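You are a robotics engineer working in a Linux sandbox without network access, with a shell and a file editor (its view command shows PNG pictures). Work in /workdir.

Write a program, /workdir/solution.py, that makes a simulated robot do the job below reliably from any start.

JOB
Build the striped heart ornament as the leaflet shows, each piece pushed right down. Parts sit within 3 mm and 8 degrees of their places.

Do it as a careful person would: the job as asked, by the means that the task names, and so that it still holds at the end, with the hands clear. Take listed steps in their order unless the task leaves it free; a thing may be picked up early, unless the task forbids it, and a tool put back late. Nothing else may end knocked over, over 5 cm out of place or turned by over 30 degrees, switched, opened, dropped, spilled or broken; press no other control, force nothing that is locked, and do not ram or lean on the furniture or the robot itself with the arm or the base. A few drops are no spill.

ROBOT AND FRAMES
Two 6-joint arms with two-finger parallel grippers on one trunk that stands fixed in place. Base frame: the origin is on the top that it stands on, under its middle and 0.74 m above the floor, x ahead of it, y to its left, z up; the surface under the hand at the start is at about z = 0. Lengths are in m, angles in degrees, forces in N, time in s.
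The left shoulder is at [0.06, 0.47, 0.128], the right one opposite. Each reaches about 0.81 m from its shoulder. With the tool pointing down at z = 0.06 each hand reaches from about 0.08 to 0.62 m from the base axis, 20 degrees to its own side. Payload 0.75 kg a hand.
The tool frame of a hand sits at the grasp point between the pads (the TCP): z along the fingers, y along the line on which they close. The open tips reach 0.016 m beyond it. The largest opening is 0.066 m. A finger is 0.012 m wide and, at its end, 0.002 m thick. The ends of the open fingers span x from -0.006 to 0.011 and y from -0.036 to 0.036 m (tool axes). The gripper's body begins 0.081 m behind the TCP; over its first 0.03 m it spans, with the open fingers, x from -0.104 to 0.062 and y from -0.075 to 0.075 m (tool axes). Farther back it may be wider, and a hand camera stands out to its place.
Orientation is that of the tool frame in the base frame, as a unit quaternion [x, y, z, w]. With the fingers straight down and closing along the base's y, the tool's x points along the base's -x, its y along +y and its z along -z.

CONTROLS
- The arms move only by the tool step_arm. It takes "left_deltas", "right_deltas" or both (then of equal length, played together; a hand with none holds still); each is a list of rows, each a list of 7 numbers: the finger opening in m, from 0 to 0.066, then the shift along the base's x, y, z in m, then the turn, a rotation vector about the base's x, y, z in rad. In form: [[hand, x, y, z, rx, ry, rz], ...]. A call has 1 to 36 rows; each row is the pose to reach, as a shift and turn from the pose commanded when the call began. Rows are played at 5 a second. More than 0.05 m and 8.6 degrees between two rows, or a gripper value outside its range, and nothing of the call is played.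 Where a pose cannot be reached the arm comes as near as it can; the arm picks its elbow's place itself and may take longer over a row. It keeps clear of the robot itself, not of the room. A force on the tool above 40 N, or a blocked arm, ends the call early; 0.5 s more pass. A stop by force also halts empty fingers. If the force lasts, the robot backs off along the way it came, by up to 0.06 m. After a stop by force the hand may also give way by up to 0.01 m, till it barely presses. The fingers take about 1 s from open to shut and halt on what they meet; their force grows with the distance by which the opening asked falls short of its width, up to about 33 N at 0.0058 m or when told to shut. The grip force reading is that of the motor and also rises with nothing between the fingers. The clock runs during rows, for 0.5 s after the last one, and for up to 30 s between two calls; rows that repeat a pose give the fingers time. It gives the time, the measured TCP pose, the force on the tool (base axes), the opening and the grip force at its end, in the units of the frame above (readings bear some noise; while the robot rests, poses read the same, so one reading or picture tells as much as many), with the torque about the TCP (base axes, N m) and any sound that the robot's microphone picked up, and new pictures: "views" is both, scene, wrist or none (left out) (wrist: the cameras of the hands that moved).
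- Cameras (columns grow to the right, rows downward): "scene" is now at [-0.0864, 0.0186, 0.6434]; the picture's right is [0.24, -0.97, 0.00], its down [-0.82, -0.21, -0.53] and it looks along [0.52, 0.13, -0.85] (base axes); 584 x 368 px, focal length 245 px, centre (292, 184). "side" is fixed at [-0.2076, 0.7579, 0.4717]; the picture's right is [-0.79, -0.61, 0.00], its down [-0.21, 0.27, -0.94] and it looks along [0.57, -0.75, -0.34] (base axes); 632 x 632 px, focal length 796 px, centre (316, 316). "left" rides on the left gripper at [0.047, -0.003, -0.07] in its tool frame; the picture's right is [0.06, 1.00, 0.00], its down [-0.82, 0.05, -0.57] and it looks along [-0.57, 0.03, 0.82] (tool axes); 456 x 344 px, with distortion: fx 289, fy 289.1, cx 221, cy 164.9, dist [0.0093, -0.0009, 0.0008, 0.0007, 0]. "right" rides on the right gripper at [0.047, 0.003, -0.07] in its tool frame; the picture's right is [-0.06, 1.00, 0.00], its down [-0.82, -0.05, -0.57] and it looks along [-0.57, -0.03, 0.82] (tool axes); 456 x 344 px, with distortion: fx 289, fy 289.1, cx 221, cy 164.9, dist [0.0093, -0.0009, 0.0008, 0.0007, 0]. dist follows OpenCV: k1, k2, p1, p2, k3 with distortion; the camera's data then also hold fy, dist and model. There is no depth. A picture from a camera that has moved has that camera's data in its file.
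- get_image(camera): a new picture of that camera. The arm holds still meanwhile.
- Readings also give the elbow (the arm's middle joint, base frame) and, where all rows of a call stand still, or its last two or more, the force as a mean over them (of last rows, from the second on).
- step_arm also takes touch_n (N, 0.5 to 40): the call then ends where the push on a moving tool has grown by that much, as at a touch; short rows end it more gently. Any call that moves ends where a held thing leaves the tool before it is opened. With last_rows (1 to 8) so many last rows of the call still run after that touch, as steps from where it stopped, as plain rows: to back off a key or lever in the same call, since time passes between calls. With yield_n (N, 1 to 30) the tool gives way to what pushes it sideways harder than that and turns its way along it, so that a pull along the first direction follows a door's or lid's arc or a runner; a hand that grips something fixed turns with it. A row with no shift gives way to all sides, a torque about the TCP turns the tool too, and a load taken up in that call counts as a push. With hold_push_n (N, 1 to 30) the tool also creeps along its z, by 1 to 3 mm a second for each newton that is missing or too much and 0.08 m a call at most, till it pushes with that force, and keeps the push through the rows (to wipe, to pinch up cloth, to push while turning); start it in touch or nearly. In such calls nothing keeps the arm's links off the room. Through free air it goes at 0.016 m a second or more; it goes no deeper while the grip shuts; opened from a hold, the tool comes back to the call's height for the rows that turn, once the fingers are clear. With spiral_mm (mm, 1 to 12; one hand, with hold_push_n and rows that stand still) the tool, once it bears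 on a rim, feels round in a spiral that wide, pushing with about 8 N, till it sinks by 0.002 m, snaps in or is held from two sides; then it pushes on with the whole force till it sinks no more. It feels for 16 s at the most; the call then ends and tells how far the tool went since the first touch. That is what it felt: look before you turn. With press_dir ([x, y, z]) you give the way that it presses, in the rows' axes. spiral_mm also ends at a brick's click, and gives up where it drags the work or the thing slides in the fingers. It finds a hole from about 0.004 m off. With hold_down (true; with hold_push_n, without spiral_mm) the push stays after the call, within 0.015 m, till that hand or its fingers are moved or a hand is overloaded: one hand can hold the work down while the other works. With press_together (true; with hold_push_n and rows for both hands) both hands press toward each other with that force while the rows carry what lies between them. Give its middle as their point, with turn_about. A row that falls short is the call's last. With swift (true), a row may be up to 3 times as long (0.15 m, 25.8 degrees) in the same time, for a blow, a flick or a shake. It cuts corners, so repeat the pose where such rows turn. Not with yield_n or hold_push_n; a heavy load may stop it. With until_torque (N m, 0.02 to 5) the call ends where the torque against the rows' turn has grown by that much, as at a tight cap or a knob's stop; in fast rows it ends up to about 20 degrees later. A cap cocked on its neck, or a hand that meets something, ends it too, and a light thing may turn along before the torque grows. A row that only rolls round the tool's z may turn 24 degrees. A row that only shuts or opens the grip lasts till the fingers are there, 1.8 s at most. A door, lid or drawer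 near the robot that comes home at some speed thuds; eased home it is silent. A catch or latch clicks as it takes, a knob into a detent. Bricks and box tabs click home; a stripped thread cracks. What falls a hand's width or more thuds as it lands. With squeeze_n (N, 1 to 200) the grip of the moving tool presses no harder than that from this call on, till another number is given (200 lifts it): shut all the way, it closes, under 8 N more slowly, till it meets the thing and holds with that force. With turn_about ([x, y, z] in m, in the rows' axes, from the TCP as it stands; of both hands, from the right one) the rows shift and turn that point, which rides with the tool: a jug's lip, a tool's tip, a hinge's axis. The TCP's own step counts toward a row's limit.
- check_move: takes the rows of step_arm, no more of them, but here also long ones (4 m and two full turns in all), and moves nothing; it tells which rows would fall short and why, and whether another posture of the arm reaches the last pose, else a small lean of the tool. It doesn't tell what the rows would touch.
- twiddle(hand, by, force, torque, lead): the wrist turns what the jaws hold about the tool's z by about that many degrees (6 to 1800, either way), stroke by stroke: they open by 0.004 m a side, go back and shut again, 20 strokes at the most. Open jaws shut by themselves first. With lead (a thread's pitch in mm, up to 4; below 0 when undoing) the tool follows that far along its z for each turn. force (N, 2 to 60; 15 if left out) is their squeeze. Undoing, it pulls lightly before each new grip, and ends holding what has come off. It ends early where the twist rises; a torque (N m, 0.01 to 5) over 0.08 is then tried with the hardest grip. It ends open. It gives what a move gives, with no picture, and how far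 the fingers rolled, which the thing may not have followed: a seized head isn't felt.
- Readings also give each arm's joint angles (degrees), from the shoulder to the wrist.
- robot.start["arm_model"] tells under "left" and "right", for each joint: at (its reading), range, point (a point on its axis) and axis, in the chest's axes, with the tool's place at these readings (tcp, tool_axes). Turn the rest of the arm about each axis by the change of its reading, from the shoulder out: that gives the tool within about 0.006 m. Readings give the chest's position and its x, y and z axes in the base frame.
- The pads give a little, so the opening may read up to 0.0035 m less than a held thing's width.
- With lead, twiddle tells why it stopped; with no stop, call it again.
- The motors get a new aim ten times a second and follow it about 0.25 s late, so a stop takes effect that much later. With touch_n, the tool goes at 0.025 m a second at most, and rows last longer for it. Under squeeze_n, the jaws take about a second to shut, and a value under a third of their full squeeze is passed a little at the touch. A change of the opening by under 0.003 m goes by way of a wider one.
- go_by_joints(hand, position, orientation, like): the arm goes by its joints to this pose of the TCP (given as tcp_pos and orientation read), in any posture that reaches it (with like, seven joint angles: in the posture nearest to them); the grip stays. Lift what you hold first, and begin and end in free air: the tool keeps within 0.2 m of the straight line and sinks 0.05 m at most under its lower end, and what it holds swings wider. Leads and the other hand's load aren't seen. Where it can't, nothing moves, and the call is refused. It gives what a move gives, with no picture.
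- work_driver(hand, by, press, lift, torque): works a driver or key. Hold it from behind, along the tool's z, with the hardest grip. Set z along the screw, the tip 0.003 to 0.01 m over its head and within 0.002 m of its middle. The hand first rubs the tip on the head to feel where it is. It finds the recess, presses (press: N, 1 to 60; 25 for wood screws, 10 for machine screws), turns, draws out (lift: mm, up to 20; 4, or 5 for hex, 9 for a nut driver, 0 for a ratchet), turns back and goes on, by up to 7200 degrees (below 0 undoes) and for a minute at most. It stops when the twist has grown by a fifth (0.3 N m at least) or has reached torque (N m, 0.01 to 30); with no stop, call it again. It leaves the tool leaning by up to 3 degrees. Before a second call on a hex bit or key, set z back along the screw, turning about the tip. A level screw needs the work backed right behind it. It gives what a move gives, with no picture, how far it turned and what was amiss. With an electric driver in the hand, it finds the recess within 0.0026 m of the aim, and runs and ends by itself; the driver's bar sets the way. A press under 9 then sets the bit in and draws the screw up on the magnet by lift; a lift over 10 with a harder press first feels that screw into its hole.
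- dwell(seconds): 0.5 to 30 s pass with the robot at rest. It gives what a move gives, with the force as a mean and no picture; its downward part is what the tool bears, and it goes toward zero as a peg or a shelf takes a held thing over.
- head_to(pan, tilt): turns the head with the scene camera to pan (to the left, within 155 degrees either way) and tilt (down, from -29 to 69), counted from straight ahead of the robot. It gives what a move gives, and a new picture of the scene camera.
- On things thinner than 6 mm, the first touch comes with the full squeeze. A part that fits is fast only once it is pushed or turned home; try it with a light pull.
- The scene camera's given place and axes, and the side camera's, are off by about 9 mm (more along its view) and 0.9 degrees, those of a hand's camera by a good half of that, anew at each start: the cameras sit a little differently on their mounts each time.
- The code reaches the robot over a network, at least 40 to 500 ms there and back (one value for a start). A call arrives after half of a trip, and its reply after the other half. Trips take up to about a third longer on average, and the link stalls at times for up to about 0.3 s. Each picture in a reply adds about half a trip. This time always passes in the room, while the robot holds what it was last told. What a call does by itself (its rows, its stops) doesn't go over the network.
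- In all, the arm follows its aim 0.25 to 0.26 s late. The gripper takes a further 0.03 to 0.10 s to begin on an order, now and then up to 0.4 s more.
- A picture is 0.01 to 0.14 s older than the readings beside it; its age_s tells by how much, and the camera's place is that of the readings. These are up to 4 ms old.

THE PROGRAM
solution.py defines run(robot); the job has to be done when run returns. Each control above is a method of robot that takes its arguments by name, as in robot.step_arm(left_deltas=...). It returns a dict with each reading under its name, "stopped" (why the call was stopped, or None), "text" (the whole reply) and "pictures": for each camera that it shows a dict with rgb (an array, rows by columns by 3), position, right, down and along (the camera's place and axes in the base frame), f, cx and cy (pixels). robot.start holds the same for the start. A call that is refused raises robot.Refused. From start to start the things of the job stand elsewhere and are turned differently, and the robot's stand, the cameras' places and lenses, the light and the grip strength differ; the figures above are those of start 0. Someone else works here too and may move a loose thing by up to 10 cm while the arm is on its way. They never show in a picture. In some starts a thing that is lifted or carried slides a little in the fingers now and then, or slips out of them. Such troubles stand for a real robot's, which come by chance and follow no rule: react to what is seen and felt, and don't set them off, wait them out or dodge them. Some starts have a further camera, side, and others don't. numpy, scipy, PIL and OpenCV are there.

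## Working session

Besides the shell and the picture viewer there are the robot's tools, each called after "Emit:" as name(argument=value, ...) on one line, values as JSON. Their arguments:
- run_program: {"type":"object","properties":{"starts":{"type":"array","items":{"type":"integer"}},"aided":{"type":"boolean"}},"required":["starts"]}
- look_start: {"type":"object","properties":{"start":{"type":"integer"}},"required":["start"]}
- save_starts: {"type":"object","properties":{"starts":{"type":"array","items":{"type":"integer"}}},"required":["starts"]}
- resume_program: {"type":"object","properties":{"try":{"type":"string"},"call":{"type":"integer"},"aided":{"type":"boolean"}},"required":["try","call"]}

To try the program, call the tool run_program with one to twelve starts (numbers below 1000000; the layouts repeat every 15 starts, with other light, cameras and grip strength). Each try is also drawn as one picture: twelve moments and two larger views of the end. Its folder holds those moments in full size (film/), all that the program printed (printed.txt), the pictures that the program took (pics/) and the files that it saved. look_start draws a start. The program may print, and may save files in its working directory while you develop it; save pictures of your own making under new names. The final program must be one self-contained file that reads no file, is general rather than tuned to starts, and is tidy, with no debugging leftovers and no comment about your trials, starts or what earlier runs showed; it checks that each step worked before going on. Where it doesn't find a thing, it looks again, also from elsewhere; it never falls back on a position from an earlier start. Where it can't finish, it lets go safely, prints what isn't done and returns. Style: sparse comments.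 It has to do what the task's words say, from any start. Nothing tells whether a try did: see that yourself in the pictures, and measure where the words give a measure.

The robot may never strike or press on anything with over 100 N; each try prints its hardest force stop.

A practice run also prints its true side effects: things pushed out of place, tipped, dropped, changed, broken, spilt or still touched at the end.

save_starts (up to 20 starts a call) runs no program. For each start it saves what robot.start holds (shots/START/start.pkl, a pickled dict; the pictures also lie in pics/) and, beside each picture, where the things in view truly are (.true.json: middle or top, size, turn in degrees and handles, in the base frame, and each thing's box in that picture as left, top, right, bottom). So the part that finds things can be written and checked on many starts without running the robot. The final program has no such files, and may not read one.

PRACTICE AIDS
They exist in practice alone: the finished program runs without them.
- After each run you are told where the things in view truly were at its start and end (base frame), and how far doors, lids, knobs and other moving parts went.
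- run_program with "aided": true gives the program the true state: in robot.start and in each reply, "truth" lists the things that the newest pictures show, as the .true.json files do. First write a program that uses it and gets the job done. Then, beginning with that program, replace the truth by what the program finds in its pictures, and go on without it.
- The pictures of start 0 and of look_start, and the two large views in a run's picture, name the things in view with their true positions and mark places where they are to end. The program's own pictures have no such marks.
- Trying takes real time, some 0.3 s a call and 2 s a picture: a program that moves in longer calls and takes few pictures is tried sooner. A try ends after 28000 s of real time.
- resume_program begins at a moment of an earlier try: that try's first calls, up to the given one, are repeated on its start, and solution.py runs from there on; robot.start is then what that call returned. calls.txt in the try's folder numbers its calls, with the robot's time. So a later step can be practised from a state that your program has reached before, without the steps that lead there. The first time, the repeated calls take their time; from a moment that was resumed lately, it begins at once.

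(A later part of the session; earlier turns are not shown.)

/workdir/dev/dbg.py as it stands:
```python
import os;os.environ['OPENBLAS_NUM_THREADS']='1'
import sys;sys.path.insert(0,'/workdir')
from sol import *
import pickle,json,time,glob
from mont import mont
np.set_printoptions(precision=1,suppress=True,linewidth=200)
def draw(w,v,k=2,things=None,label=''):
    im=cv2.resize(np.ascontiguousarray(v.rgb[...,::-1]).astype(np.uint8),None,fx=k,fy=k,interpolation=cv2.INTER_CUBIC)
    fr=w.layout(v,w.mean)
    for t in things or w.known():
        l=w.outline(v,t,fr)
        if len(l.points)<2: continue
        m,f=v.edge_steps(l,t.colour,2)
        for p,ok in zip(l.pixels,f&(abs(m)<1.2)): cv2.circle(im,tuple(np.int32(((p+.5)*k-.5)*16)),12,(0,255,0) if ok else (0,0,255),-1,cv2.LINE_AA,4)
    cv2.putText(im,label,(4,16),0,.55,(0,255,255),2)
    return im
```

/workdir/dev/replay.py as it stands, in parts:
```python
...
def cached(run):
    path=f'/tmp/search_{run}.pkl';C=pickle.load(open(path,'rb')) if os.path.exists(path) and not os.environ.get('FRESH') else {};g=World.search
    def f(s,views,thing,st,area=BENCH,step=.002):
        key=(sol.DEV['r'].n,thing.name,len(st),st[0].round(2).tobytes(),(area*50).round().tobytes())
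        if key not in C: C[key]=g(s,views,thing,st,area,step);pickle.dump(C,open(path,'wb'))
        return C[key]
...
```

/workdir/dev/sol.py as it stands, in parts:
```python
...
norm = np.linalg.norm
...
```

Emit:
run_program(starts=[31,40,43,45,48,53], aided=true)

```text
start 31: the program ran to its end; ended at 1296 s after 237 calls; force stops 0; side effects: sh lobe1 is still touched; picture: runs/016_start31/film.png
truly, at the start (base frame, m): square dowel middle [0.255, 0.18, 0.09], turned -90.0 degrees; wooden spool middle [0.294, -0.135, 0.026], turned -70.0 degrees; purple heart slat middle [0.277, -0.303, 0.021], turned -167.0 degrees; blue heart slat middle [0.377, 0.303, 0.021], turned -89.0 degrees; white heart slat middle [0.44, -0.2, 0.021], turned -87.0 degrees; teal heart slat middle [0.216, 0.285, 0.021], turned 113.0 degrees; pink heart slat middle [0.37, -0.259, 0.027], turned -101.0 degrees; red heart lobe middle [0.447, 0.263, 0.029], turned 127.0 degrees; red heart lobe middle [0.431, 0.019, 0.029], turned 125.0 degrees; cast oval base middle [0.31, 0.035, 0.025], turned -90.0 degrees; heart project board middle [0.35, 0.035, 0.015], turned -90.0 degrees; striped ornament leaflet middle [0.596, 0.035, 0.133], turned -90.0 degrees; tea towel middle [0.357, -0.45, 0.021], its own corners [[0.471, -0.361, 0.014], [0.468, -0.447, 0.01], [0.261, -0.543, 0.001], [0.388, -0.409, 0.046]], 21% lying open
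truly, at the end (base frame, m): square dowel middle [0.261, 0.181, 0.09], turned -90.0 degrees; wooden spool middle [0.294, -0.135, 0.026], turned -70.0 degrees; purple heart slat middle [0.277, -0.303, 0.021], turned -167.0 degrees; blue heart slat middle [0.377, 0.303, 0.021], turned -89.0 degrees; white heart slat middle [0.44, -0.2, 0.021], turned -87.0 degrees; teal heart slat middle [0.216, 0.285, 0.021], turned 113.0 degrees; pink heart slat middle [0.37, -0.259, 0.027], turned -101.0 degrees; red heart lobe middle [0.447, 0.263, 0.029], turned 127.0 degrees; red heart lobe middle [0.246, 0.494, 0.267], turned 30.0 degrees; tea towel middle [0.357, -0.45, 0.021], its own corners [[0.471, -0.361, 0.014], [0.468, -0.447, 0.01], [0.261, -0.543, 0.001], [0.388, -0.409, 0.046]], 21% lying open; blue sock middle [0.349, 0.495, 0.004], its own corners (two of the hem, then the upper outer ends) [[0.208, 0.533, 0.005], [0.341, 0.43, 0.005], [0.501, 0.502, 0.006], [0.474, 0.552, 0.007]], the middle of its top edge [0.32, 0.5, 0.001], 100% lying open; blue sock middle [0.349, 0.59, 0.004], its own corners (two of the hem, then the upper outer ends) [[0.208, 0.628, 0.005], [0.341, 0.525, 0.005], [0.501, 0.597, 0.006], [0.474, 0.647, 0.007]], the middle of its top edge [0.32, 0.595, 0.001], 100% lying open; art brush middle [0.632, 0.584, 0.126], turned -152.0 degrees; art brush middle [0.632, 0.602, 0.126], turned 160.0 degrees; art brush middle [0.643, 0.577, 0.125], turned -155.0 degrees
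CRASH

start 40: the program ran to its end; ended at 1016 s after 431 calls; force stops 0; side effects: none; picture: runs/016_start40/film.png
truly, at the start (base frame, m): square dowel middle [0.255, 0.08, 0.09], turned -90.0 degrees; wooden spool middle [0.36, -0.208, 0.026], turned 60.0 degrees; purple heart slat middle [0.462, -0.286, 0.021], turned 80.0 degrees; blue heart slat middle [0.217, 0.153, 0.021], turned 37.0 degrees; white heart slat middle [0.167, -0.125, 0.011], turned -93.0 degrees; teal heart slat middle [0.448, 0.207, 0.021], turned 86.0 degrees; pink heart slat middle [0.332, -0.285, 0.027], turned -21.0 degrees; red heart lobe middle [0.298, 0.267, 0.029], turned -119.0 degrees; red heart lobe middle [0.446, -0.072, 0.029], turned -90.0 degrees; cast oval base middle [0.31, -0.065, 0.025], turned -90.0 degrees; heart project board middle [0.35, -0.065, 0.015], turned -90.0 degrees; tea towel middle [0.357, -0.55, 0.021], its own corners [[0.47, -0.461, 0.014], [0.467, -0.547, 0.01], [0.261, -0.643, 0.001], [0.388, -0.509, 0.046]], 21% lying open; striped ornament leaflet middle [0.596, -0.065, 0.133], turned -90.0 degrees; thread spool middle [0.66, -0.615, 0.022], turned 90.0 degrees; blue sock middle [0.349, 0.395, 0.004], its own corners (two of the hem, then the upper outer ends) [[0.208, 0.432, 0.005], [0.341, 0.329, 0.005], [0.501, 0.402, 0.006], [0.474, 0.452, 0.007]], the middle of its top edge [0.321, 0.4, 0.001], 100% lying open
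truly, at the end (base frame, m): square dowel middle [0.31, -0.065, 0.1], turned 179.0 degrees; wooden spool middle [0.31, -0.064, 0.058], turned 65.0 degrees; purple heart slat middle [0.31, -0.064, 0.086], turned -91.0 degrees; blue heart slat middle [0.31, -0.064, 0.109], turned 89.0 degrees; white heart slat middle [0.31, -0.064, 0.132], turned -91.0 degrees; teal heart slat middle [0.31, -0.065, 0.155], turned -91.0 degrees; pink heart slat middle [0.31, -0.065, 0.184], turned 90.0 degrees; red heart lobe middle [0.31, -0.023, 0.21], turned 90.0 degrees; red heart lobe middle [0.309, -0.108, 0.21], turned -90.0 degrees; tea towel middle [0.357, -0.55, 0.021], its own corners [[0.47, -0.461, 0.014], [0.467, -0.547, 0.01], [0.261, -0.643, 0.001], [0.388, -0.509, 0.046]], 21% lying open; blue sock middle [0.349, 0.49, 0.004], its own corners (two of the hem, then the upper outer ends) [[0.208, 0.527, 0.005], [0.341, 0.424, 0.005], [0.501, 0.497, 0.006], [0.474, 0.547, 0.007]], the middle of its top edge [0.321, 0.495, 0.001], 100% lying open; blue sock middle [0.349, 0.395, 0.004], its own corners (two of the hem, then the upper outer ends) [[0.208, 0.432, 0.005], [0.341, 0.329, 0.005], [0.501, 0.402, 0.006], [0.474, 0.452, 0.007]], the middle of its top edge [0.321, 0.4, 0.001], 100% lying open; art brush middle [0.632, 0.502, 0.126], turned 160.0 degrees; art brush middle [0.633, 0.484, 0.126], turned -152.0 degrees; art brush middle [0.639, 0.511, 0.126], turned 128.0 degrees; art brush middle [0.643, 0.476, 0.125], turned -155.0 degrees

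start 43: the program ran to its end; ended at 795 s after 155 calls; force stops 0; side effects: none; picture: runs/016_start43/film.png
truly, at the start (base frame, m): square dowel middle [0.255, 0.18, 0.09], turned -90.0 degrees; wooden spool middle [0.437, 0.087, 0.026], turned 26.0 degrees; purple heart slat middle [0.274, -0.285, 0.021], turned -4.0 degrees; blue heart slat middle [0.233, 0.374, 0.021], turned 34.0 degrees; white heart slat middle [0.44, -0.2, 0.021], turned -87.0 degrees; teal heart slat middle [0.425, 0.288, 0.021], turned -98.0 degrees; pink heart slat middle [0.37, -0.205, 0.027], turned -93.0 degrees; red heart lobe middle [0.481, 0.316, 0.029], turned -93.0 degrees; red heart lobe middle [0.309, 0.192, 0.029], turned 125.0 degrees; cast oval base middle [0.31, 0.035, 0.025], turned -90.0 degrees; tea towel middle [0.357, -0.45, 0.021], its own corners [[0.47, -0.361, 0.014], [0.467, -0.447, 0.01], [0.261, -0.543, 0.001], [0.388, -0.409, 0.046]], 21% lying open; heart project board middle [0.35, 0.035, 0.015], turned -90.0 degrees; striped ornament leaflet middle [0.596, 0.035, 0.133], turned -90.0 degrees; thread spool middle [0.66, -0.515, 0.022], turned 90.0 degrees
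truly, at the end (base frame, m): square dowel middle [0.303, 0.215, 0.09], turned -95.0 degrees; wooden spool middle [0.481, 0.11, 0.026], turned 20.0 degrees; purple heart slat middle [0.282, -0.243, 0.021], turned -10.0 degrees; blue heart slat middle [0.305, 0.416, 0.021], turned 28.0 degrees; white heart slat middle [0.455, -0.176, 0.021], turned -93.0 degrees; teal heart slat middle [0.488, 0.312, 0.021], turned -104.0 degrees; pink heart slat middle [0.385, -0.174, 0.027], turned -99.0 degrees; red heart lobe middle [0.547, 0.334, 0.029], turned -99.0 degrees; red heart lobe middle [0.385, 0.624, 0.013], turned 119.0 degrees; blue sock middle [0.349, 0.496, 0.004], its own corners (two of the hem, then the upper outer ends) [[0.208, 0.532, 0.005], [0.343, 0.435, 0.008], [0.5, 0.502, 0.006], [0.474, 0.553, 0.007]], the middle of its top edge [0.321, 0.5, 0.001], 100% lying open; art brush middle [0.633, 0.584, 0.126], turned -152.0 degrees; art brush middle [0.643, 0.576, 0.125], turned -155.0 degrees; tea towel middle [0.357, -0.45, 0.021], its own corners [[0.47, -0.361, 0.014], [0.467, -0.447, 0.01], [0.261, -0.543, 0.001], [0.388, -0.409, 0.046]], 21% lying open; blue sock middle [0.349, 0.59, 0.003], its own corners (two of the hem, then the upper outer ends) [[0.208, 0.628, 0.005], [0.341, 0.525, 0.005], [0.501, 0.597, 0.005], [0.474, 0.647, 0.007]], the middle of its top edge [0.321, 0.595, 0.001], 100% lying open; tall glass middle [0.652, 0.594, 0.075], turned 110.0 degrees; cast oval base middle [0.349, 0.071, 0.025], turned -96.0 degrees
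Not done: the dowel is not in place
Not done: the spool is not in place
Not done: the purple slat is not in place
Not done: the blue slat is not in place
Not done: the white slat is not in place
Not done: the teal slat is not in place
Not done: the pink slat is not in place
Not done: the first red lobe is not in place
Not done: the second red lobe is not in place
The left hand is not clear: the left arm finds no clear way
The left hand is not clear: the left arm finds no clear way

start 45: the program ran to its end; ended at 971 s after 416 calls; force stops 0; side effects: none; picture: runs/016_start45/film.png
truly, at the start (base frame, m): square dowel middle [0.255, 0.18, 0.09], turned -90.0 degrees; wooden spool middle [0.085, -0.046, 0.017], turned 167.0 degrees; purple heart slat middle [0.427, -0.118, 0.021], turned 86.0 degrees; blue heart slat middle [0.446, 0.345, 0.021], turned -147.0 degrees; white heart slat middle [0.561, -0.259, 0.012], turned 152.0 degrees; teal heart slat middle [0.188, 0.229, 0.018], turned -75.0 degrees; pink heart slat middle [0.228, -0.293, 0.027], turned -15.0 degrees; red heart lobe middle [0.31, 0.256, 0.029], turned 155.0 degrees; red heart lobe middle [0.203, 0.062, 0.029], turned 61.0 degrees; cast oval base middle [0.31, 0.035, 0.025], turned -90.0 degrees; heart project board middle [0.35, 0.035, 0.015], turned -90.0 degrees; striped ornament leaflet middle [0.596, 0.035, 0.133], turned -90.0 degrees; tea towel middle [0.357, -0.45, 0.021], its own corners [[0.471, -0.361, 0.014], [0.468, -0.447, 0.01], [0.261, -0.543, 0.001], [0.388, -0.409, 0.046]], 21% lying open
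truly, at the end (base frame, m): square dowel middle [0.31, 0.035, 0.1], turned 0.0 degrees; wooden spool middle [0.31, 0.035, 0.058], turned 112.0 degrees; purple heart slat middle [0.31, 0.036, 0.086], turned 90.0 degrees; blue heart slat middle [0.31, 0.036, 0.109], turned -90.0 degrees; white heart slat middle [0.31, 0.036, 0.132], turned -90.0 degrees; teal heart slat middle [0.31, 0.035, 0.155], turned 90.0 degrees; pink heart slat middle [0.309, 0.035, 0.184], turned 90.0 degrees; red heart lobe middle [0.309, 0.077, 0.21], turned -90.0 degrees; red heart lobe middle [0.309, -0.007, 0.21], turned -89.0 degrees; tea towel middle [0.357, -0.45, 0.021], its own corners [[0.471, -0.361, 0.014], [0.468, -0.447, 0.01], [0.261, -0.543, 0.001], [0.388, -0.409, 0.046]], 21% lying open; blue sock middle [0.349, 0.495, 0.004], its own corners (two of the hem, then the upper outer ends) [[0.208, 0.533, 0.005], [0.341, 0.43, 0.005], [0.501, 0.502, 0.006], [0.474, 0.552, 0.007]], the middle of its top edge [0.32, 0.5, 0.001], 100% lying open; blue sock middle [0.349, 0.59, 0.004], its own corners (two of the hem, then the upper outer ends) [[0.208, 0.628, 0.005], [0.341, 0.525, 0.005], [0.501, 0.597, 0.006], [0.474, 0.647, 0.007]], the middle of its top edge [0.32, 0.595, 0.001], 100% lying open; art brush middle [0.632, 0.584, 0.126], turned -152.0 degrees; art brush middle [0.632, 0.602, 0.126], turned 160.0 degrees; art brush middle [0.643, 0.577, 0.125], turned -155.0 degrees; tall glass middle [0.652, 0.594, 0.075], turned 110.0 degrees

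start 48: the program ran to its end; ended at 885 s after 392 calls; force stops 0; side effects: none; picture: runs/016_start48/film.png
truly, at the start (base frame, m): square dowel middle [0.255, 0.18, 0.09], turned -90.0 degrees; wooden spool middle [0.258, -0.225, 0.026], turned 163.0 degrees; purple heart slat middle [0.26, -0.295, 0.021], turned -66.0 degrees; blue heart slat middle [0.346, 0.182, 0.021], turned 23.0 degrees; white heart slat middle [0.399, -0.154, 0.021], turned 13.0 degrees; teal heart slat middle [0.41, 0.356, 0.021], turned -166.0 degrees; pink heart slat middle [0.221, 0.047, 0.027], turned 84.0 degrees; red heart lobe middle [0.253, 0.286, 0.029], turned 134.0 degrees; red heart lobe middle [0.422, -0.034, 0.029], turned -16.0 degrees; cast oval base middle [0.31, 0.035, 0.025], turned -90.0 degrees; heart project board middle [0.35, 0.035, 0.015], turned -90.0 degrees; tea towel middle [0.357, -0.45, 0.021], its own corners [[0.47, -0.361, 0.014], [0.467, -0.447, 0.01], [0.261, -0.543, 0.001], [0.388, -0.409, 0.046]], 21% lying open; striped ornament leaflet middle [0.596, 0.035, 0.133], turned -90.0 degrees
truly, at the end (base frame, m): square dowel middle [0.31, 0.036, 0.1], turned -1.0 degrees; wooden spool middle [0.31, 0.035, 0.058], turned -136.0 degrees; purple heart slat middle [0.31, 0.035, 0.086], turned 89.0 degrees; blue heart slat middle [0.31, 0.035, 0.109], turned 89.0 degrees; white heart slat middle [0.31, 0.035, 0.132], turned 90.0 degrees; teal heart slat middle [0.31, 0.036, 0.155], turned -90.0 degrees; pink heart slat middle [0.31, 0.036, 0.184], turned 89.0 degrees; red heart lobe middle [0.311, 0.079, 0.21], turned -90.0 degrees; red heart lobe middle [0.309, -0.006, 0.21], turned -91.0 degrees; tea towel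 middle [0.357, -0.45, 0.021], its own corners [[0.47, -0.361, 0.014], [0.467, -0.447, 0.01], [0.261, -0.543, 0.001], [0.388, -0.409, 0.046]], 21% lying open; blue sock middle [0.349, 0.495, 0.004], its own corners (two of the hem, then the upper outer ends) [[0.208, 0.532, 0.005], [0.341, 0.429, 0.005], [0.501, 0.502, 0.006], [0.474, 0.552, 0.007]], the middle of its top edge [0.321, 0.5, 0.001], 100% lying open; blue sock middle [0.349, 0.59, 0.004], its own corners (two of the hem, then the upper outer ends) [[0.208, 0.627, 0.005], [0.341, 0.524, 0.005], [0.501, 0.597, 0.006], [0.474, 0.647, 0.007]], the middle of its top edge [0.321, 0.595, 0.001], 100% lying open; art brush middle [0.633, 0.584, 0.126], turned -152.0 degrees; art brush middle [0.632, 0.602, 0.126], turned 160.0 degrees; art brush middle [0.643, 0.576, 0.125], turned -155.0 degrees

start 53: the program ran to its end; ended at 241 s after 61 calls; force stops 0; side effects: none; picture: runs/016_start53/film.png
truly, at the start (base frame, m): square dowel middle [0.255, 0.18, 0.09], turned -90.0 degrees; wooden spool middle [0.306, 0.195, 0.026], turned 32.0 degrees; purple heart slat middle [0.437, -0.016, 0.021], turned 144.0 degrees; blue heart slat middle [0.273, 0.266, 0.021], turned 163.0 degrees; white heart slat middle [0.172, -0.082, 0.017], turned 62.0 degrees; teal heart slat middle [0.457, 0.345, 0.021], turned 119.0 degrees; pink heart slat middle [0.264, -0.249, 0.027], turned 178.0 degrees; red heart lobe middle [0.41, 0.124, 0.029], turned 114.0 degrees; red heart lobe middle [0.184, 0.172, 0.027], turned -154.0 degrees; cast oval base middle [0.31, 0.035, 0.025], turned -90.0 degrees; heart project board middle [0.35, 0.035, 0.015], turned -90.0 degrees; tea towel middle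 [0.357, -0.45, 0.021], its own corners [[0.47, -0.361, 0.014], [0.467, -0.447, 0.01], [0.261, -0.543, 0.001], [0.388, -0.409, 0.046]], 21% lying open; striped ornament leaflet middle [0.596, 0.035, 0.133], turned -90.0 degrees; blue sock middle [0.349, 0.495, 0.004], its own corners (two of the hem, then the upper outer ends) [[0.208, 0.532, 0.005], [0.341, 0.429, 0.005], [0.501, 0.502, 0.006], [0.474, 0.552, 0.007]], the middle of its top edge [0.321, 0.5, 0.001], 100% lying open
truly, at the end (base frame, m): square dowel middle [0.31, 0.035, 0.1], turned 90.0 degrees; wooden spool middle [0.306, 0.195, 0.026], turned 32.0 degrees; purple heart slat middle [0.437, -0.016, 0.021], turned 144.0 degrees; blue heart slat middle [0.273, 0.266, 0.021], turned 163.0 degrees; white heart slat middle [0.172, -0.082, 0.017], turned 62.0 degrees; teal heart slat middle [0.457, 0.345, 0.021], turned 120.0 degrees; pink heart slat middle [0.264, -0.249, 0.027], turned 178.0 degrees; red heart lobe middle [0.41, 0.124, 0.029], turned 114.0 degrees; red heart lobe middle [0.183, 0.172, 0.027], turned -154.0 degrees; cast oval base middle [0.31, 0.035, 0.025], turned -90.0 degrees; heart project board middle [0.35, 0.035, 0.015], turned -90.0 degrees; tea towel middle [0.357, -0.45, 0.021], its own corners [[0.47, -0.361, 0.014], [0.467, -0.447, 0.01], [0.261, -0.543, 0.001], [0.388, -0.409, 0.046]], 21% lying open; striped ornament leaflet middle [0.596, 0.035, 0.133], turned -90.0 degrees
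Not done: the spool is not in place
Not done: the purple slat is not in place
Not done: the blue slat is not in place
Not done: the white slat is not in place
Not done: the teal slat is not in place
Not done: the pink slat is not in place
Not done: the first red lobe is not in place
Not done: the second red lobe is not in place
The left hand is not clear: the left arm finds no clear way
The left hand is not clear: the left arm finds no clear way
```

```bash
cd /workdir; for s in 43 53 31; do echo "--- $s"; grep -v " see " runs/016_start$s/log.txt | grep -v "choose\|identify" | cut -c1-150 | head -34; done
```

```text
--- 43
3 == tour t=55
22 recal ba5131:97/95 pu1086:96/95 bl906:94/90 wh1637:93/90 te1712:97/93 pi2488:88/85 r1935:94/88 r22083:92/87
22 recal ba5132:97/95 do1178:90/87 sp1909:85/81 pu1083:95/94 bl889:95/93 wh1640:94/91 te1713:97/93 pi2484:88/84 r1925:95/90 r22006:94/91
22 == review do t=293
24 == grasp r2 left 30/[12.  0.  0.] 0.042 t=321
32     mv r2[ -1.9 157.7  56.7] lean[ 1.  -1.5] yaw34.5 T[ -2 158  57] t1 y35 F [ 2. -1. -6.] w 0.0215
33     mv r2[  2.5 153.8 135.7] lean[ 0.1 -0.7] yaw34.1 T[  2 153 136] t0 y35 F [ 2. -1. -6.] w 0.0215
33 == review do t=376
34     mv r2[-47.7 444.7 269.8] lean[-25.4 -15.2] yaw-60.8 T[-50 443 267] t36 y-61 F [ 5. -0.  5.] w 0.0215
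35 == grasp do left 50/[-2.  0.  0.] 0.032 t=392
36     mv r2[-67.1 150.  202.9] lean[19.3 -0.4] yaw-88.7 T[-68 149 201] t15 y-89 F [-8.  6. -2.] w 0.0215
37     mv r2[-71.6 142.3 171.6] lean[20.3  0.3] yaw-89.5 T[-78 142 167] t34 y-89 F [-0. -0.  8.] w 0.0215
38     mv r2[-69.5 141.2 120. ] lean[20.6 -0.3] yaw89.9 T[-76 141 107] t69 y-90 F [-2. -1.  6.] w 0.0215
38 SETBACK the dowel is not where it was
38 == recover t=436
38 == withdraw r2 t=436
41 == review do t=457
41 SETBACK the left arm finds no clear way
41 == recover t=457
41 == withdraw r2 t=457
44 == review do t=479
45     mv r2[-32.  454.7 261.8] lean[-39.  -20.6] yaw-60.8 T[-41 451 242] t107 y-60 F [6. 1. 4.] w 0.0215
46 == find do t=545
48     mv r2[ -8.  281.3 250. ] lean[-0.4  3.3] yaw-16.3 T[-55 227 243] t53 y-15 F [0. 1. 4.] w 0.0215
49     mv r2[-108.1   84.5  211.6] lean[-32.  -30.3] yaw-48.1 T[-153   44  193] t106 y-42 F [-3.  8. -3.] w 0.0215
50     mv r2[-174.1  123.2  227. ] lean[-38.4 -35.4] yaw-47.7 T[-215   86  207] t122 y-45 F [ 1. -9.  1.] w 0.0215
51     mv r2[-87.7 331.9 214.6] lean[-9.  42.5] yaw15.6 T[-130  302  194] t107 y10 F [ 4. -4.  3.] w 0.0215
52     mv r2[-53.3 294.6 208. ] lean[13.5 42.3] yaw-16.2 T[-92 264 187] t109 y-16 F [-3.  2. -2.] w 0.0215
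53     mv r2[-242.3  173.9  220.7] lean[-12.6  -4.7] yaw-77.4 T[-261  141  217] t44 y-76 F [-1. -1.  1.] w 0.0215
54     mv r2[-130.1  155.6  259.1] lean[-4.7 -4. ] yaw-76.4 T[-150  124  252] t52 y-73 F [-1. -1. -4.] w 0.0215
55     mv r2[ 13.8 298.6 261.3] lean[14.2 50.1] yaw-14.2 T[-26 263 239] t123 y-15 F [ 8. -2.  4.] w 0.0215
55 == tour t=691
56     mv r2[-64.4 -26.4 259.8] lean[11.5  1.3] yaw-77.4 T[-86 -59 249] t70 y-76 F [-1. 12. -5.] w 0.0215
57     mv r2[-137.3   98.3  230.4] lean[-4.6 -0.6] yaw73.9 T[-158   56  223] t54 y76 F [-2. -9.  1.] w 0.0215
--- 53
3 == tour t=68
21 recal ba5107:95/93 pu1512:94/93 bl1247:83/81 wh1756:86/82 te1041:99/98 pi3280:89/85 r11433:84/78 r21543:96/93
21 recal ba5122:95/93 do1306:94/92 sp1457:86/82 pu1513:94/93 bl1175:87/85 wh1756:86/82 te1038:99/99 pi3288:89/84 r11329:88/84 r21575:96/93
21 == review do t=293
23 == grasp do left 50/[-2.  0.  0.] 0.032 t=336
30     mv do[-56.5 147.6 117.6] lean[ 1.4 -1.5] yaw90.0 T[-57 148 116] t1 y0 F [-0. -0. -5.] w 0.011
31     mv do[-52.1 142.8 198. ] lean[-0.3 -0.2] yaw-89.8 T[-52 143 196] t3 y0 F [ 1. -1. -6.] w 0.011
32 == insert do t=366
33     mv do[-36.4 -33.2 164.6] lean[ 1.8 -2.2] yaw0.2 T[-34 -33 166] t3 y0 F [0. 2. 1.] w 0.011
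35     mv do[ -2.6  -0.6 147. ] lean[ 0.3 -1.7] yaw-0.2 T[ -1  -1 151] t3 y0 F [  2. -12.  -0.] w 0.011
35 == enter do t=404
36     mv do[  0.3  -0.5 143.3] lean[0.2 0.2] yaw-0.1 T[  2  -1 148] t1 y0 F [  2. -12.  -1.] w 0.011
37     mv do[  0.7   0.8 139.6] lean[-0.2  0.7] yaw0.1 T[  2   1 144] t1 y0 F [ 1. -9.  0.] w 0.011
38     mv do[  0.8   2.1 135. ] lean[-0.2  1.2] yaw0.2 T[  2   2 140] t1 y0 F [ 0. -5.  3.] w 0.011
39     mv do[  0.7   0.5 131.1] lean[0.3 1.3] yaw-0.1 T[  1   1 136] t2 y0 F [-0.  1.  2.] w 0.011
40     mv do[  0.3   1.4 126.9] lean[1.3 1.3] yaw0.0 T[  1   2 131] t2 y0 F [-0. -1.  3.] w 0.011
41     mv do[  2.    2.  124.4] lean[0.7 1.4] yaw0.2 T[  2   2 129] t1 y0 F [ 0. -2.  3.] w 0.011
43     mv do[  1.4   2.5 121.4] lean[0.6 1.1] yaw0.2 T[  2   3 127] t1 y0 F [-1.  7.  0.] w 0.011
44     mv do[  1.3   2.4 120.9] lean[1.  1.2] yaw0.2 T[  2   3 127] t1 y0 F [-1.  6. -0.] w 0.011
45     mv do[  1.1   2.2 120.7] lean[1.1 1.2] yaw0.2 T[  2   3 127] t1 y0 F [-1.  4.  1.] w 0.011
46     mv do[  1.1   2.2 118.2] lean[1.1 0.9] yaw0.2 T[  2   3 125] t1 y0 F [-1.  5.  1.] w 0.011
47     mv do[  1.3   1.5 117.2] lean[1.1 1.4] yaw0.4 T[  2   2 124] t2 y1 F [-2. -1.  4.] w 0.011
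48     mv do[  1.2   1.1 114.5] lean[1.1 1.5] yaw0.4 T[  2   1 121] t2 y1 F [-0. -2.  3.] w 0.011
48    press do 0.115 0.007 -> False do[  1.2   1.1 114.5] lean[1.1 1.5] yaw0.4 T[  2   1 121] t2 y1
49    enter do -> True do[  1.4   1.1 114.4] lean[0.9 1.4] yaw0.3 T[  2   1 121] t2 y1
49 == slide_home do t=488
50     mv do[  2.6  -1.4 113.1] lean[-1.1  0.4] yaw-0.8 T[  3  -1 120] t2 y-1 F [-3.  7. 11.] w 0.011
51     mv do[  1.8   0.3 102.3] lean[-0.6  0.4] yaw0.0 T[  2   0 110] t2 y0 F [ 0. -2.  4.] w 0.011
52     mv do[ 1.7  0.2 99.9] lean[-0.4  0.4] yaw0.1 T[  2   0 107] t2 y0 F [ 2. -3.  4.] w 0.011
53     mv do[ 1.8  0.3 97.4] lean[-0.4  0.4] yaw0.1 T[  2   0 104] t2 y0 F [ 0. -2.  4.] w 0.011
54     mv do[ 1.7  0.2 95. ] lean[-0.5  0.4] yaw0.0 T[  2   0 102] t2 y0 F [ 0. -2.  6.] w 0.011
55     mv do[ 1.8 -0.3 92.9] lean[-0.5  0.1] yaw-0.2 T[  2   0 100] t2 y0 F [-2. -0.  8.] w 0.011
56     mv do[ 1.5 -0.6 92.4] lean[-0.9  0.1] yaw-0.4 T[ 2 -1 99] t1 y0 F [-2. -2. 11.] w 0.011
57     mv do[ 1.7 -1.2 92.2] lean[-1.   0.1] yaw-0.6 T[ 2 -1 99] t2 y0 F [-2.  0. 12.] w 0.011
--- 31
3 == tour t=57
22 recal ba5114:97/96 pu1090:95/94 bl1121:96/94 wh1698:98/96 te1561:89/85 pi2792:87/83 r11167:96/95 r21617:95/93
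22 recal ba5114:97/95 do1065:93/90 sp1769:83/78 pu1088:95/94 bl1112:96/94 wh1698:98/96 te1404:99/96 pi2793:87/83 r11169:97/95 r21621:95/93
22 == review do t=294
24 == grasp r2 left 30/[12.  0.  0.] 0.042 t=321
31     mv r2[118.3 -11.6  44.7] lean[ 1.2 -1.9] yaw34.5 T[117 -12  45] t1 y35 F [ 0.  0. -6.] w 0.0213
32     mv r2[124.6 -19.6 136.4] lean[-0.1 -0. ] yaw34.9 T[124 -19 137] t1 y36 F [ 0.  0. -7.] w 0.0213
32 == review do t=374
33     mv r2[-65.6 453.7 279.3] lean[-21.3 -12.2] yaw-59.3 T[-66 453 279] t25 y-59 F [6. 1. 4.] w 0.0213
34 == grasp do left 50/[-2.  0.  0.] 0.032 t=392
35     mv r2[-71.2 147.6 201.9] lean[20.5 -0. ] yaw-87.5 T[-72 147 201] t21 y-87 F [-8.  7. -2.] w 0.0213
36     mv r2[-62.6 144.6 170.2] lean[20.3  1.4] yaw-86.8 T[-55 145 175] t59 y-88 F [ 7. -2.  9.] w 0.0216
37     mv r2[-60.8 147.7 123.9] lean[19.7  1.3] yaw-86.7 T[-48 148 128] t80 y-88 F [11. -2.  9.] w 0.0213
37 SETBACK the dowel is not where it was
37 == recover t=436
37 == withdraw r2 t=436
40 == review do t=455
41     mv r2[-88.4 445.5 269.5] lean[-3.4 -3.6] yaw-60.7 T[-77 451 266] t32 y-60 F [5. 1. 5.] w 0.0213
42 == find do t=482
44     mv r2[-14.9 286.1 261.8] lean[11.4 40.6] yaw-14.1 T[-14 292 248] t84 y-11 F [1. 0. 4.] w 0.0213
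45     mv r2[-230.7  143.9  235.5] lean[-19.8  -0.9] yaw-89.6 T[-217  143  235] t17 y-89 F [ 0.  5. -4.] w 0.0213
46     mv r2[-291.1  109.7  224.8] lean[-20.7  -5.7] yaw-74.4 T[-278  113  225] t15 y-75 F [ 0.  6. -4.] w 0.0213
47     mv r2[-118.6  304.4  252. ] lean[-0.3 43. ] yaw1.9 T[-119  310  238] t86 y5 F [5. 1. 3.] w 0.0213
48     mv r2[-209.1  158.   221.9] lean[-9.8 16.2] yaw30.5 T[-203  146  221] t18 y30 F [ 1. -6.  3.] w 0.0213
49     mv r2[ 31.2 100.5 222.8] lean[19.4 10.3] yaw-58.9 T[ 19  94 223] t15 y-60 F [-9.  8. -5.] w 0.0213
50     mv r2[ 57.4 143.2 220.4] lean[20.7  6.3] yaw-74.4 T[ 43 140 221] t15 y-74 F [ 9. -8.  3.] w 0.0213
51     mv r2[-264.4  104.1  257.3] lean[-43.4   1. ] yaw89.2 T[-270  105  244] t86 y83 F [-1. -1.  4.] w 0.0213
51 == tour t=636
53     mv r2[-42.  148.6 283.4] lean[-9.4 41.6] yaw16.3 T[-44 154 269] t85 y28 F [ 6. -4.  2.] w 0.0213
54     mv r2[-35.4  46.9 330.4] lean[11.2  9.4] yaw-43.5 T[-28  55 322] t52 y-43 F [-7.  9. -8.] w 0.0213
56     mv r2[132.2  60.6 282.9] lean[-12.7   2.7] yaw75.1 T[120  65 275] t50 y74 F [ 3. -2.  5.] w 0.0213
57     mv r2[ 44.9 263.7 271.2] lean[-30.1   8.8] yaw75.2 T[ 36 266 259] t70 y75 F [ 5. -4.  4.] w 0.0213
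58     mv r2[-160.7  433.1  266.1] lean[-5.4 18.8] yaw16.0 T[-158  419  265] t17 y15 F [ 2.  1. -1.] w 0.0213
59     mv r2[-52.6 165.4 221.1] lean[14.7 14.7] yaw-43.9 T[-63 156 221] t16 y-45 F [-5.  6. -4.] w 0.0213
```

View /workdir/runs/016_start43/film.png

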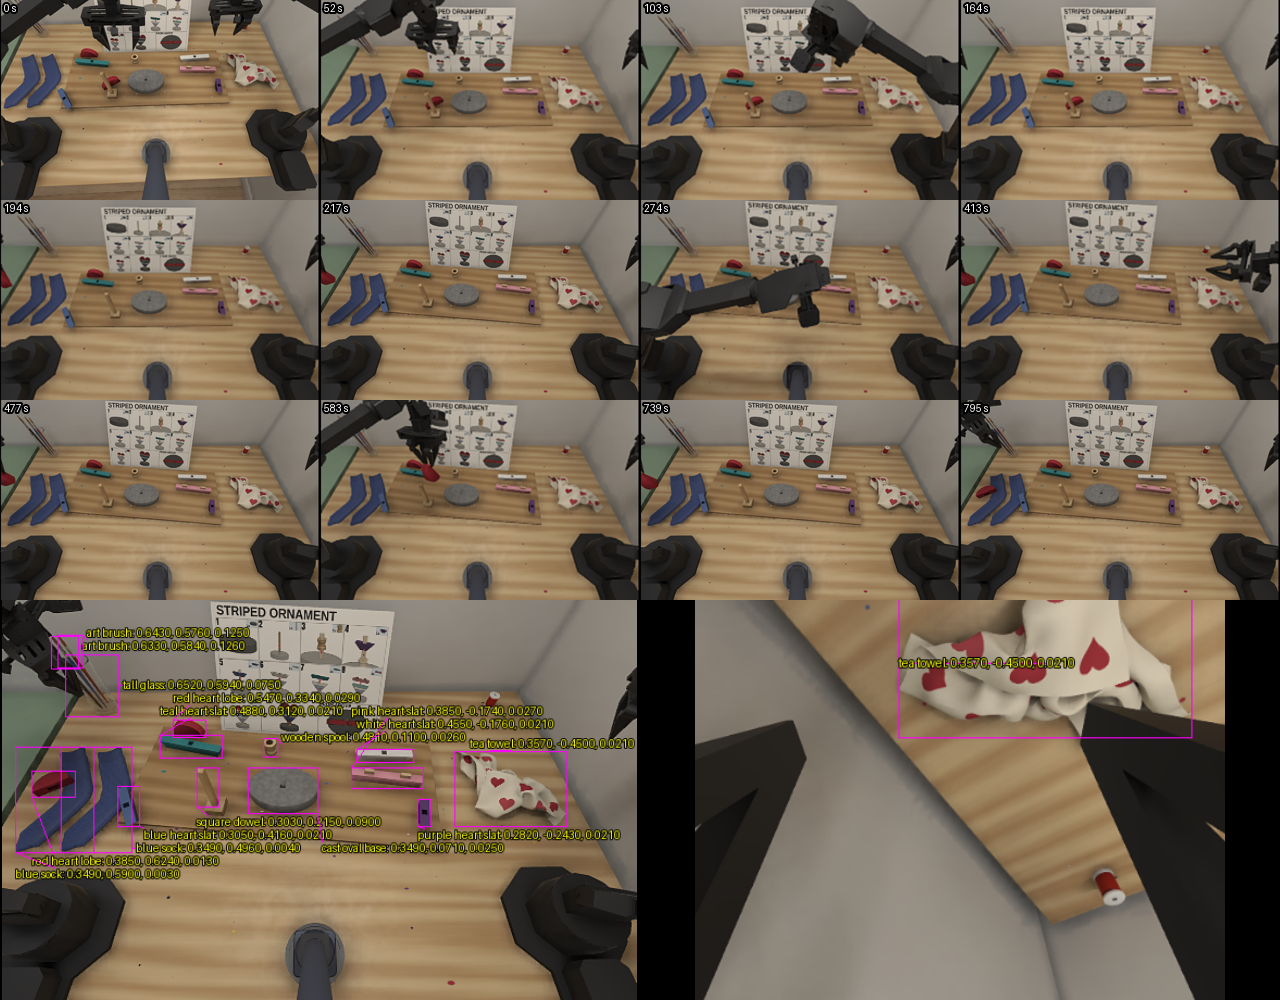

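```bash
cd /workdir/dev; cat > moved.py <<'EOF'
"""python3 moved.py RUN...: things that moved between replies while not held"""
import pickle,glob,sys,numpy as np
np.set_printoptions(precision=0,suppress=True,linewidth=200)
def load(run):
    f=open(glob.glob(f'/workdir/runs/*{run}/log.pkl')[0],'rb');L=[]
    try:
        while True: L.append(pickle.load(f))
    except (EOFError,pickle.UnpicklingError): return L
if __name__=='__main__':
  for run in sys.argv[1:]:
    L=load(run);last={};print('--',run)
    for n,(m,kw,r) in enumerate(L):
        tcps=[np.array(r[h+'_tcp_pos']) for h in ('left','right') if h+'_tcp_pos' in r] or tcps
        for t in r.get('truth') or []:
            if 'corners' in t or 'brush' in t['name'] or 'lobe' in t['name']: continue
            c=np.array(t['centre']);k=t['name'];near=min(np.linalg.norm(c-p) for p in tcps)<.09
            if k in last and np.linalg.norm(c-last[k][1])>(.0015 if 'base' in k or 'board' in k else .004) and not (near or last[k][3]) : print(last[k][0],n,k,last[k][1]*1e3,(c-last[k][1])*1e3,t['yaw']-last[k][2],t['tilt'],r.get('clock'))
            last[k]=n,c,t['yaw'],near and 'base' not in k
EOF
python3 moved.py 016_start{43,31,40,45,48,53}; python3 - <<'EOF'
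from moved import *
L=load('016_start43')
for n in range(34,50):
    m,kw,r=L[n];print(n,m,[k for k in kw if 'deltas' in k],r.get('clock'),r.get('left_tcp_pos'),r.get('left_force'),[l for l in r['text'].split('\n') if 'ound' in l or 'heard' in l])
EOF
```

```text
-- 016_start43
44 45 wooden spool [437.  87.  26.] [44. 23.  0.] -5.0 0 216.6
44 45 purple heart slat [ 274. -285.   21.] [ 8. 42.  0.] -6.0 0 216.6
44 45 blue heart slat [233. 374.  21.] [72. 42.  0.] -6.0 0 216.6
44 45 white heart slat [ 440. -200.   21.] [15. 24.  0.] -6.0 0 216.6
44 45 teal heart slat [425. 288.  21.] [63. 24.  0.] -6.0 0 216.6
44 45 pink heart slat [ 370. -205.   27.] [15. 31.  0.] -6.0 0 216.6
44 48 cast oval base [310.  35.  25.] [39. 36.  0.] -6.0 0 233.7
44 48 heart project board [350.  35.  15.] [39. 32.  0.] -6.0 0 233.7
44 49 striped ornament leaflet [596.  35. 133.] [37. -3.  0.] -6.0 0 238.1
-- 016_start31
35 36 square dowel [255. 180.  90.] [-12.   0.  -1.] 0.0 10 207.3
-- 016_start40
-- 016_start45
-- 016_start48
-- 016_start53
34 step_arm ['left_deltas'] 194.2 [0.2727, 0.487, 0.2825] [5.3, -0.2, 4.6] []
35 get_image [] None None None []
36 step_arm ['left_deltas'] 198.8 [0.2594, 0.1796, 0.1921] [-7.7, 6.0, -2.1] []
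37 step_arm ['left_deltas'] 200.9 [0.2548, 0.1726, 0.1609] [-0.3, -0.4, 7.6] []
38 step_arm ['left_deltas'] 203.3 [0.2567, 0.1723, 0.1092] [-1.6, -1.2, 5.7] []
39 get_image [] None None None []
40 get_image [] None None None []
41 get_image [] None None None []
42 get_image [] None None None []
43 get_image [] None None None []
44 get_image [] None None None []
45 step_arm ['left_deltas'] 216.6 [0.2804, 0.4944, 0.2679] [5.7, 0.9, 3.7] []
46 get_image [] None None None []
47 get_image [] None None None []
48 step_arm ['left_deltas'] 233.7 [0.2994, 0.3247, 0.2402] [0.3, 1.0, 4.2] []
49 step_arm ['left_deltas'] 238.1 [0.2054, 0.1162, 0.2179] [-3.2, 7.7, -3.2] []
```

```bash
cd /workdir; grep -v "   mv" runs/016_start53/log.txt | cut -c1-170 | sed -n '8,75p'
```

```text
21 == review do t=293
23 == grasp do left 50/[-2.  0.  0.] 0.032 t=336
24   see l do178:94/92 | do[-55.5 145.   91.4] lean[0.1 0. ] yaw90.0 T[-55 145  90] t0 y0
25   see l do178:89/84 | do[-55.4 145.1  91.5] lean[ 0.  -0.1] yaw-90.0 T[-55 145  90] t0 y0
26   see l do130:91/87 | do[-55.3 145.2  91.3] lean[-0.  -0.1] yaw-90.0 T[-55 145  90] t0 y0
27   see l do103:93/91 | do[-55.2 145.3  91.3] lean[-0.1 -0.2] yaw-89.9 T[-55 145  90] t0 y0
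31   see l do72:76/74 | do[-50.1 143.2 198.1] lean[-2.  0.] yaw-89.7 T[-52 143 196] t3 y0
32    choose do -> 137:74/60 do[-50.8 143.2 195. ] lean[-2.4  0.4] yaw-89.6 T[-52 143 197] t3 y0
32 == insert do t=366
34   see ls do87:94/92 | do[-36.2 -32.7 161.9] lean[ 0.4 -2.3] yaw0.0 T[-34 -33 166] t3 y0
35   see l do80:95/92 | do[ -2.3  -0.8 146.7] lean[ 0.7 -1.6] yaw-0.2 T[ -1  -1 151] t3 y0
35 == enter do t=404
36   see l do79:94/90 | do[  0.5  -0.6 143.5] lean[0.2 0.2] yaw-0.1 T[  2  -1 148] t1 y0
37   see l do80:92/89 | do[  1.1   0.8 139.5] lean[-0.1  0.8] yaw0.1 T[  2   1 144] t1 y0
38   see l do80:92/89 | do[  1.2   2.1 135.2] lean[-0.   1.2] yaw0.3 T[  2   2 140] t1 y0
39   see l do81:95/93 | do[  0.5   0.5 130.9] lean[1.4 1.2] yaw-0.1 T[  1   1 136] t2 y0
40   see l do80:95/92 | do[  0.7   1.3 126.4] lean[1.3 1.4] yaw0.1 T[  1   2 131] t2 y0
41   see l do79:90/50 | do[  2.1   2.  124.3] lean[0.5 1.4] yaw0.2 T[  2   2 129] t1 y0
42    choose do -> 94:90/88 do[  2.2   2.  123.5] lean[0.2 1.4] yaw0.2 T[  2   2 129] t1 y0
43   see l do80:89/87 | do[  1.2   2.4 121. ] lean[1.  1.2] yaw0.2 T[  2   3 127] t1 y0
44   see l do80:89/87 | do[  1.2   2.3 120.8] lean[1.1 1.2] yaw0.2 T[  2   3 127] t1 y0
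45   see l do80:98/96 | do[  1.2   2.2 120.7] lean[1.1 1.2] yaw0.2 T[  2   3 127] t1 y0
48    press do 0.115 0.007 -> False do[  1.2   1.1 114.5] lean[1.1 1.5] yaw0.4 T[  2   1 121] t2 y1
49   see l do80:92/91 | do[  1.4   1.1 114.4] lean[0.9 1.4] yaw0.3 T[  2   1 121] t2 y1
49    enter do -> True do[  1.4   1.1 114.4] lean[0.9 1.4] yaw0.3 T[  2   1 121] t2 y1
49 == slide_home do t=488
58   see l do55:62/41 | do[ 1.5 -1.1 92.2] lean[-0.9 -0.1] yaw-0.7 T[ 2 -1 99] t2 y0
58    press do 0.087 -> True do[ 1.5 -1.1 92.2] lean[-0.9 -0.1] yaw-0.7 T[ 2 -1 99] t2 y0
58    slide_home do -> True do[ 1.5 -1.1 92.2] lean[-0.9 -0.1] yaw-0.7 T[ 2 -1 99] t2 y0
58 == release do t=564
58 == let_go do 0.032 t=564
61 SETBACK the left arm finds no clear way
61 == recover t=572
61 == review sp t=572
61 SETBACK the left arm finds no clear way
61 == recover t=572
61 == review sp t=572
61 SETBACK the left arm finds no clear way
61 == recover t=572
61 == review sp t=572
61 SETBACK the left arm finds no clear way
61 == recover t=572
61 == review sp t=572
61 SETBACK the left arm finds no clear way
61 == recover t=572
61 == review sp t=572
61 SETBACK the left arm finds no clear way
61 == recover t=572
61 == review sp t=572
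61 SETBACK the left arm finds no clear way
61 == recover t=572
61 == review sp t=572
61 SETBACK the left arm finds no clear way
61 == recover t=572
61 == review sp t=572
61 SETBACK the left arm finds no clear way
61 == recover t=572
61 == review sp t=572
61 SETBACK the left arm finds no clear way
61 == recover t=572
61 == review sp t=572
61 SETBACK the left arm finds no clear way
61 == recover t=572
61 == review sp t=572
61 SETBACK the left arm finds no clear way
61 == recover t=572
61 == review sp t=572
61 SETBACK the left arm finds no clear way
```

```bash
cd /workdir/dev; sed -i 's/def f(s,views,thing,st,area=BENCH,step=.002):/def f(s,views,thing,st,area=BENCH,gr=False):/; s/g(s,views,thing,st,area,step)/g(s,views,thing,st,area,gr)/' replay.py; cat raw.py; time K=1.36 python3 replay.py 016_start53 31 34 36 39 41 45 61 | tail -3
```

```text
from replay import *
L=load(sys.argv[1]);ims=[]
for n in map(int,sys.argv[2:]):
    m,kw,r=L[n]
    for k in kw:
        if 'deltas' in k: h=k[:-7];print(n,h,len(kw[k]),np.array(kw[k][-1])*[1e3,1e3,1e3,1e3,57,57,57],np.array(r[h+'_tcp_pos'])*1e3,r[h+'_force'],r[h+'_width'],r[h+'_joint angles'],r['stopped'])
    for c,p in r['pictures'].items():
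        im=np.ascontiguousarray(p['rgb'][...,::-1]);im=im[:344,64:520] if c=='scene' else im;im=im.copy();cv2.putText(im,str(n),(4,16),0,.55,(0,255,255),2);ims.append(im)
mont(ims,'/workdir/v/m.png',min(4,len(ims)))
Not done: the second red lobe is not in place
The left hand is not clear: the left arm finds no clear way
The left hand is not clear: the left arm finds no clear way
real	1m10.563s
user	1m9.959s
sys	0m0.420s
```

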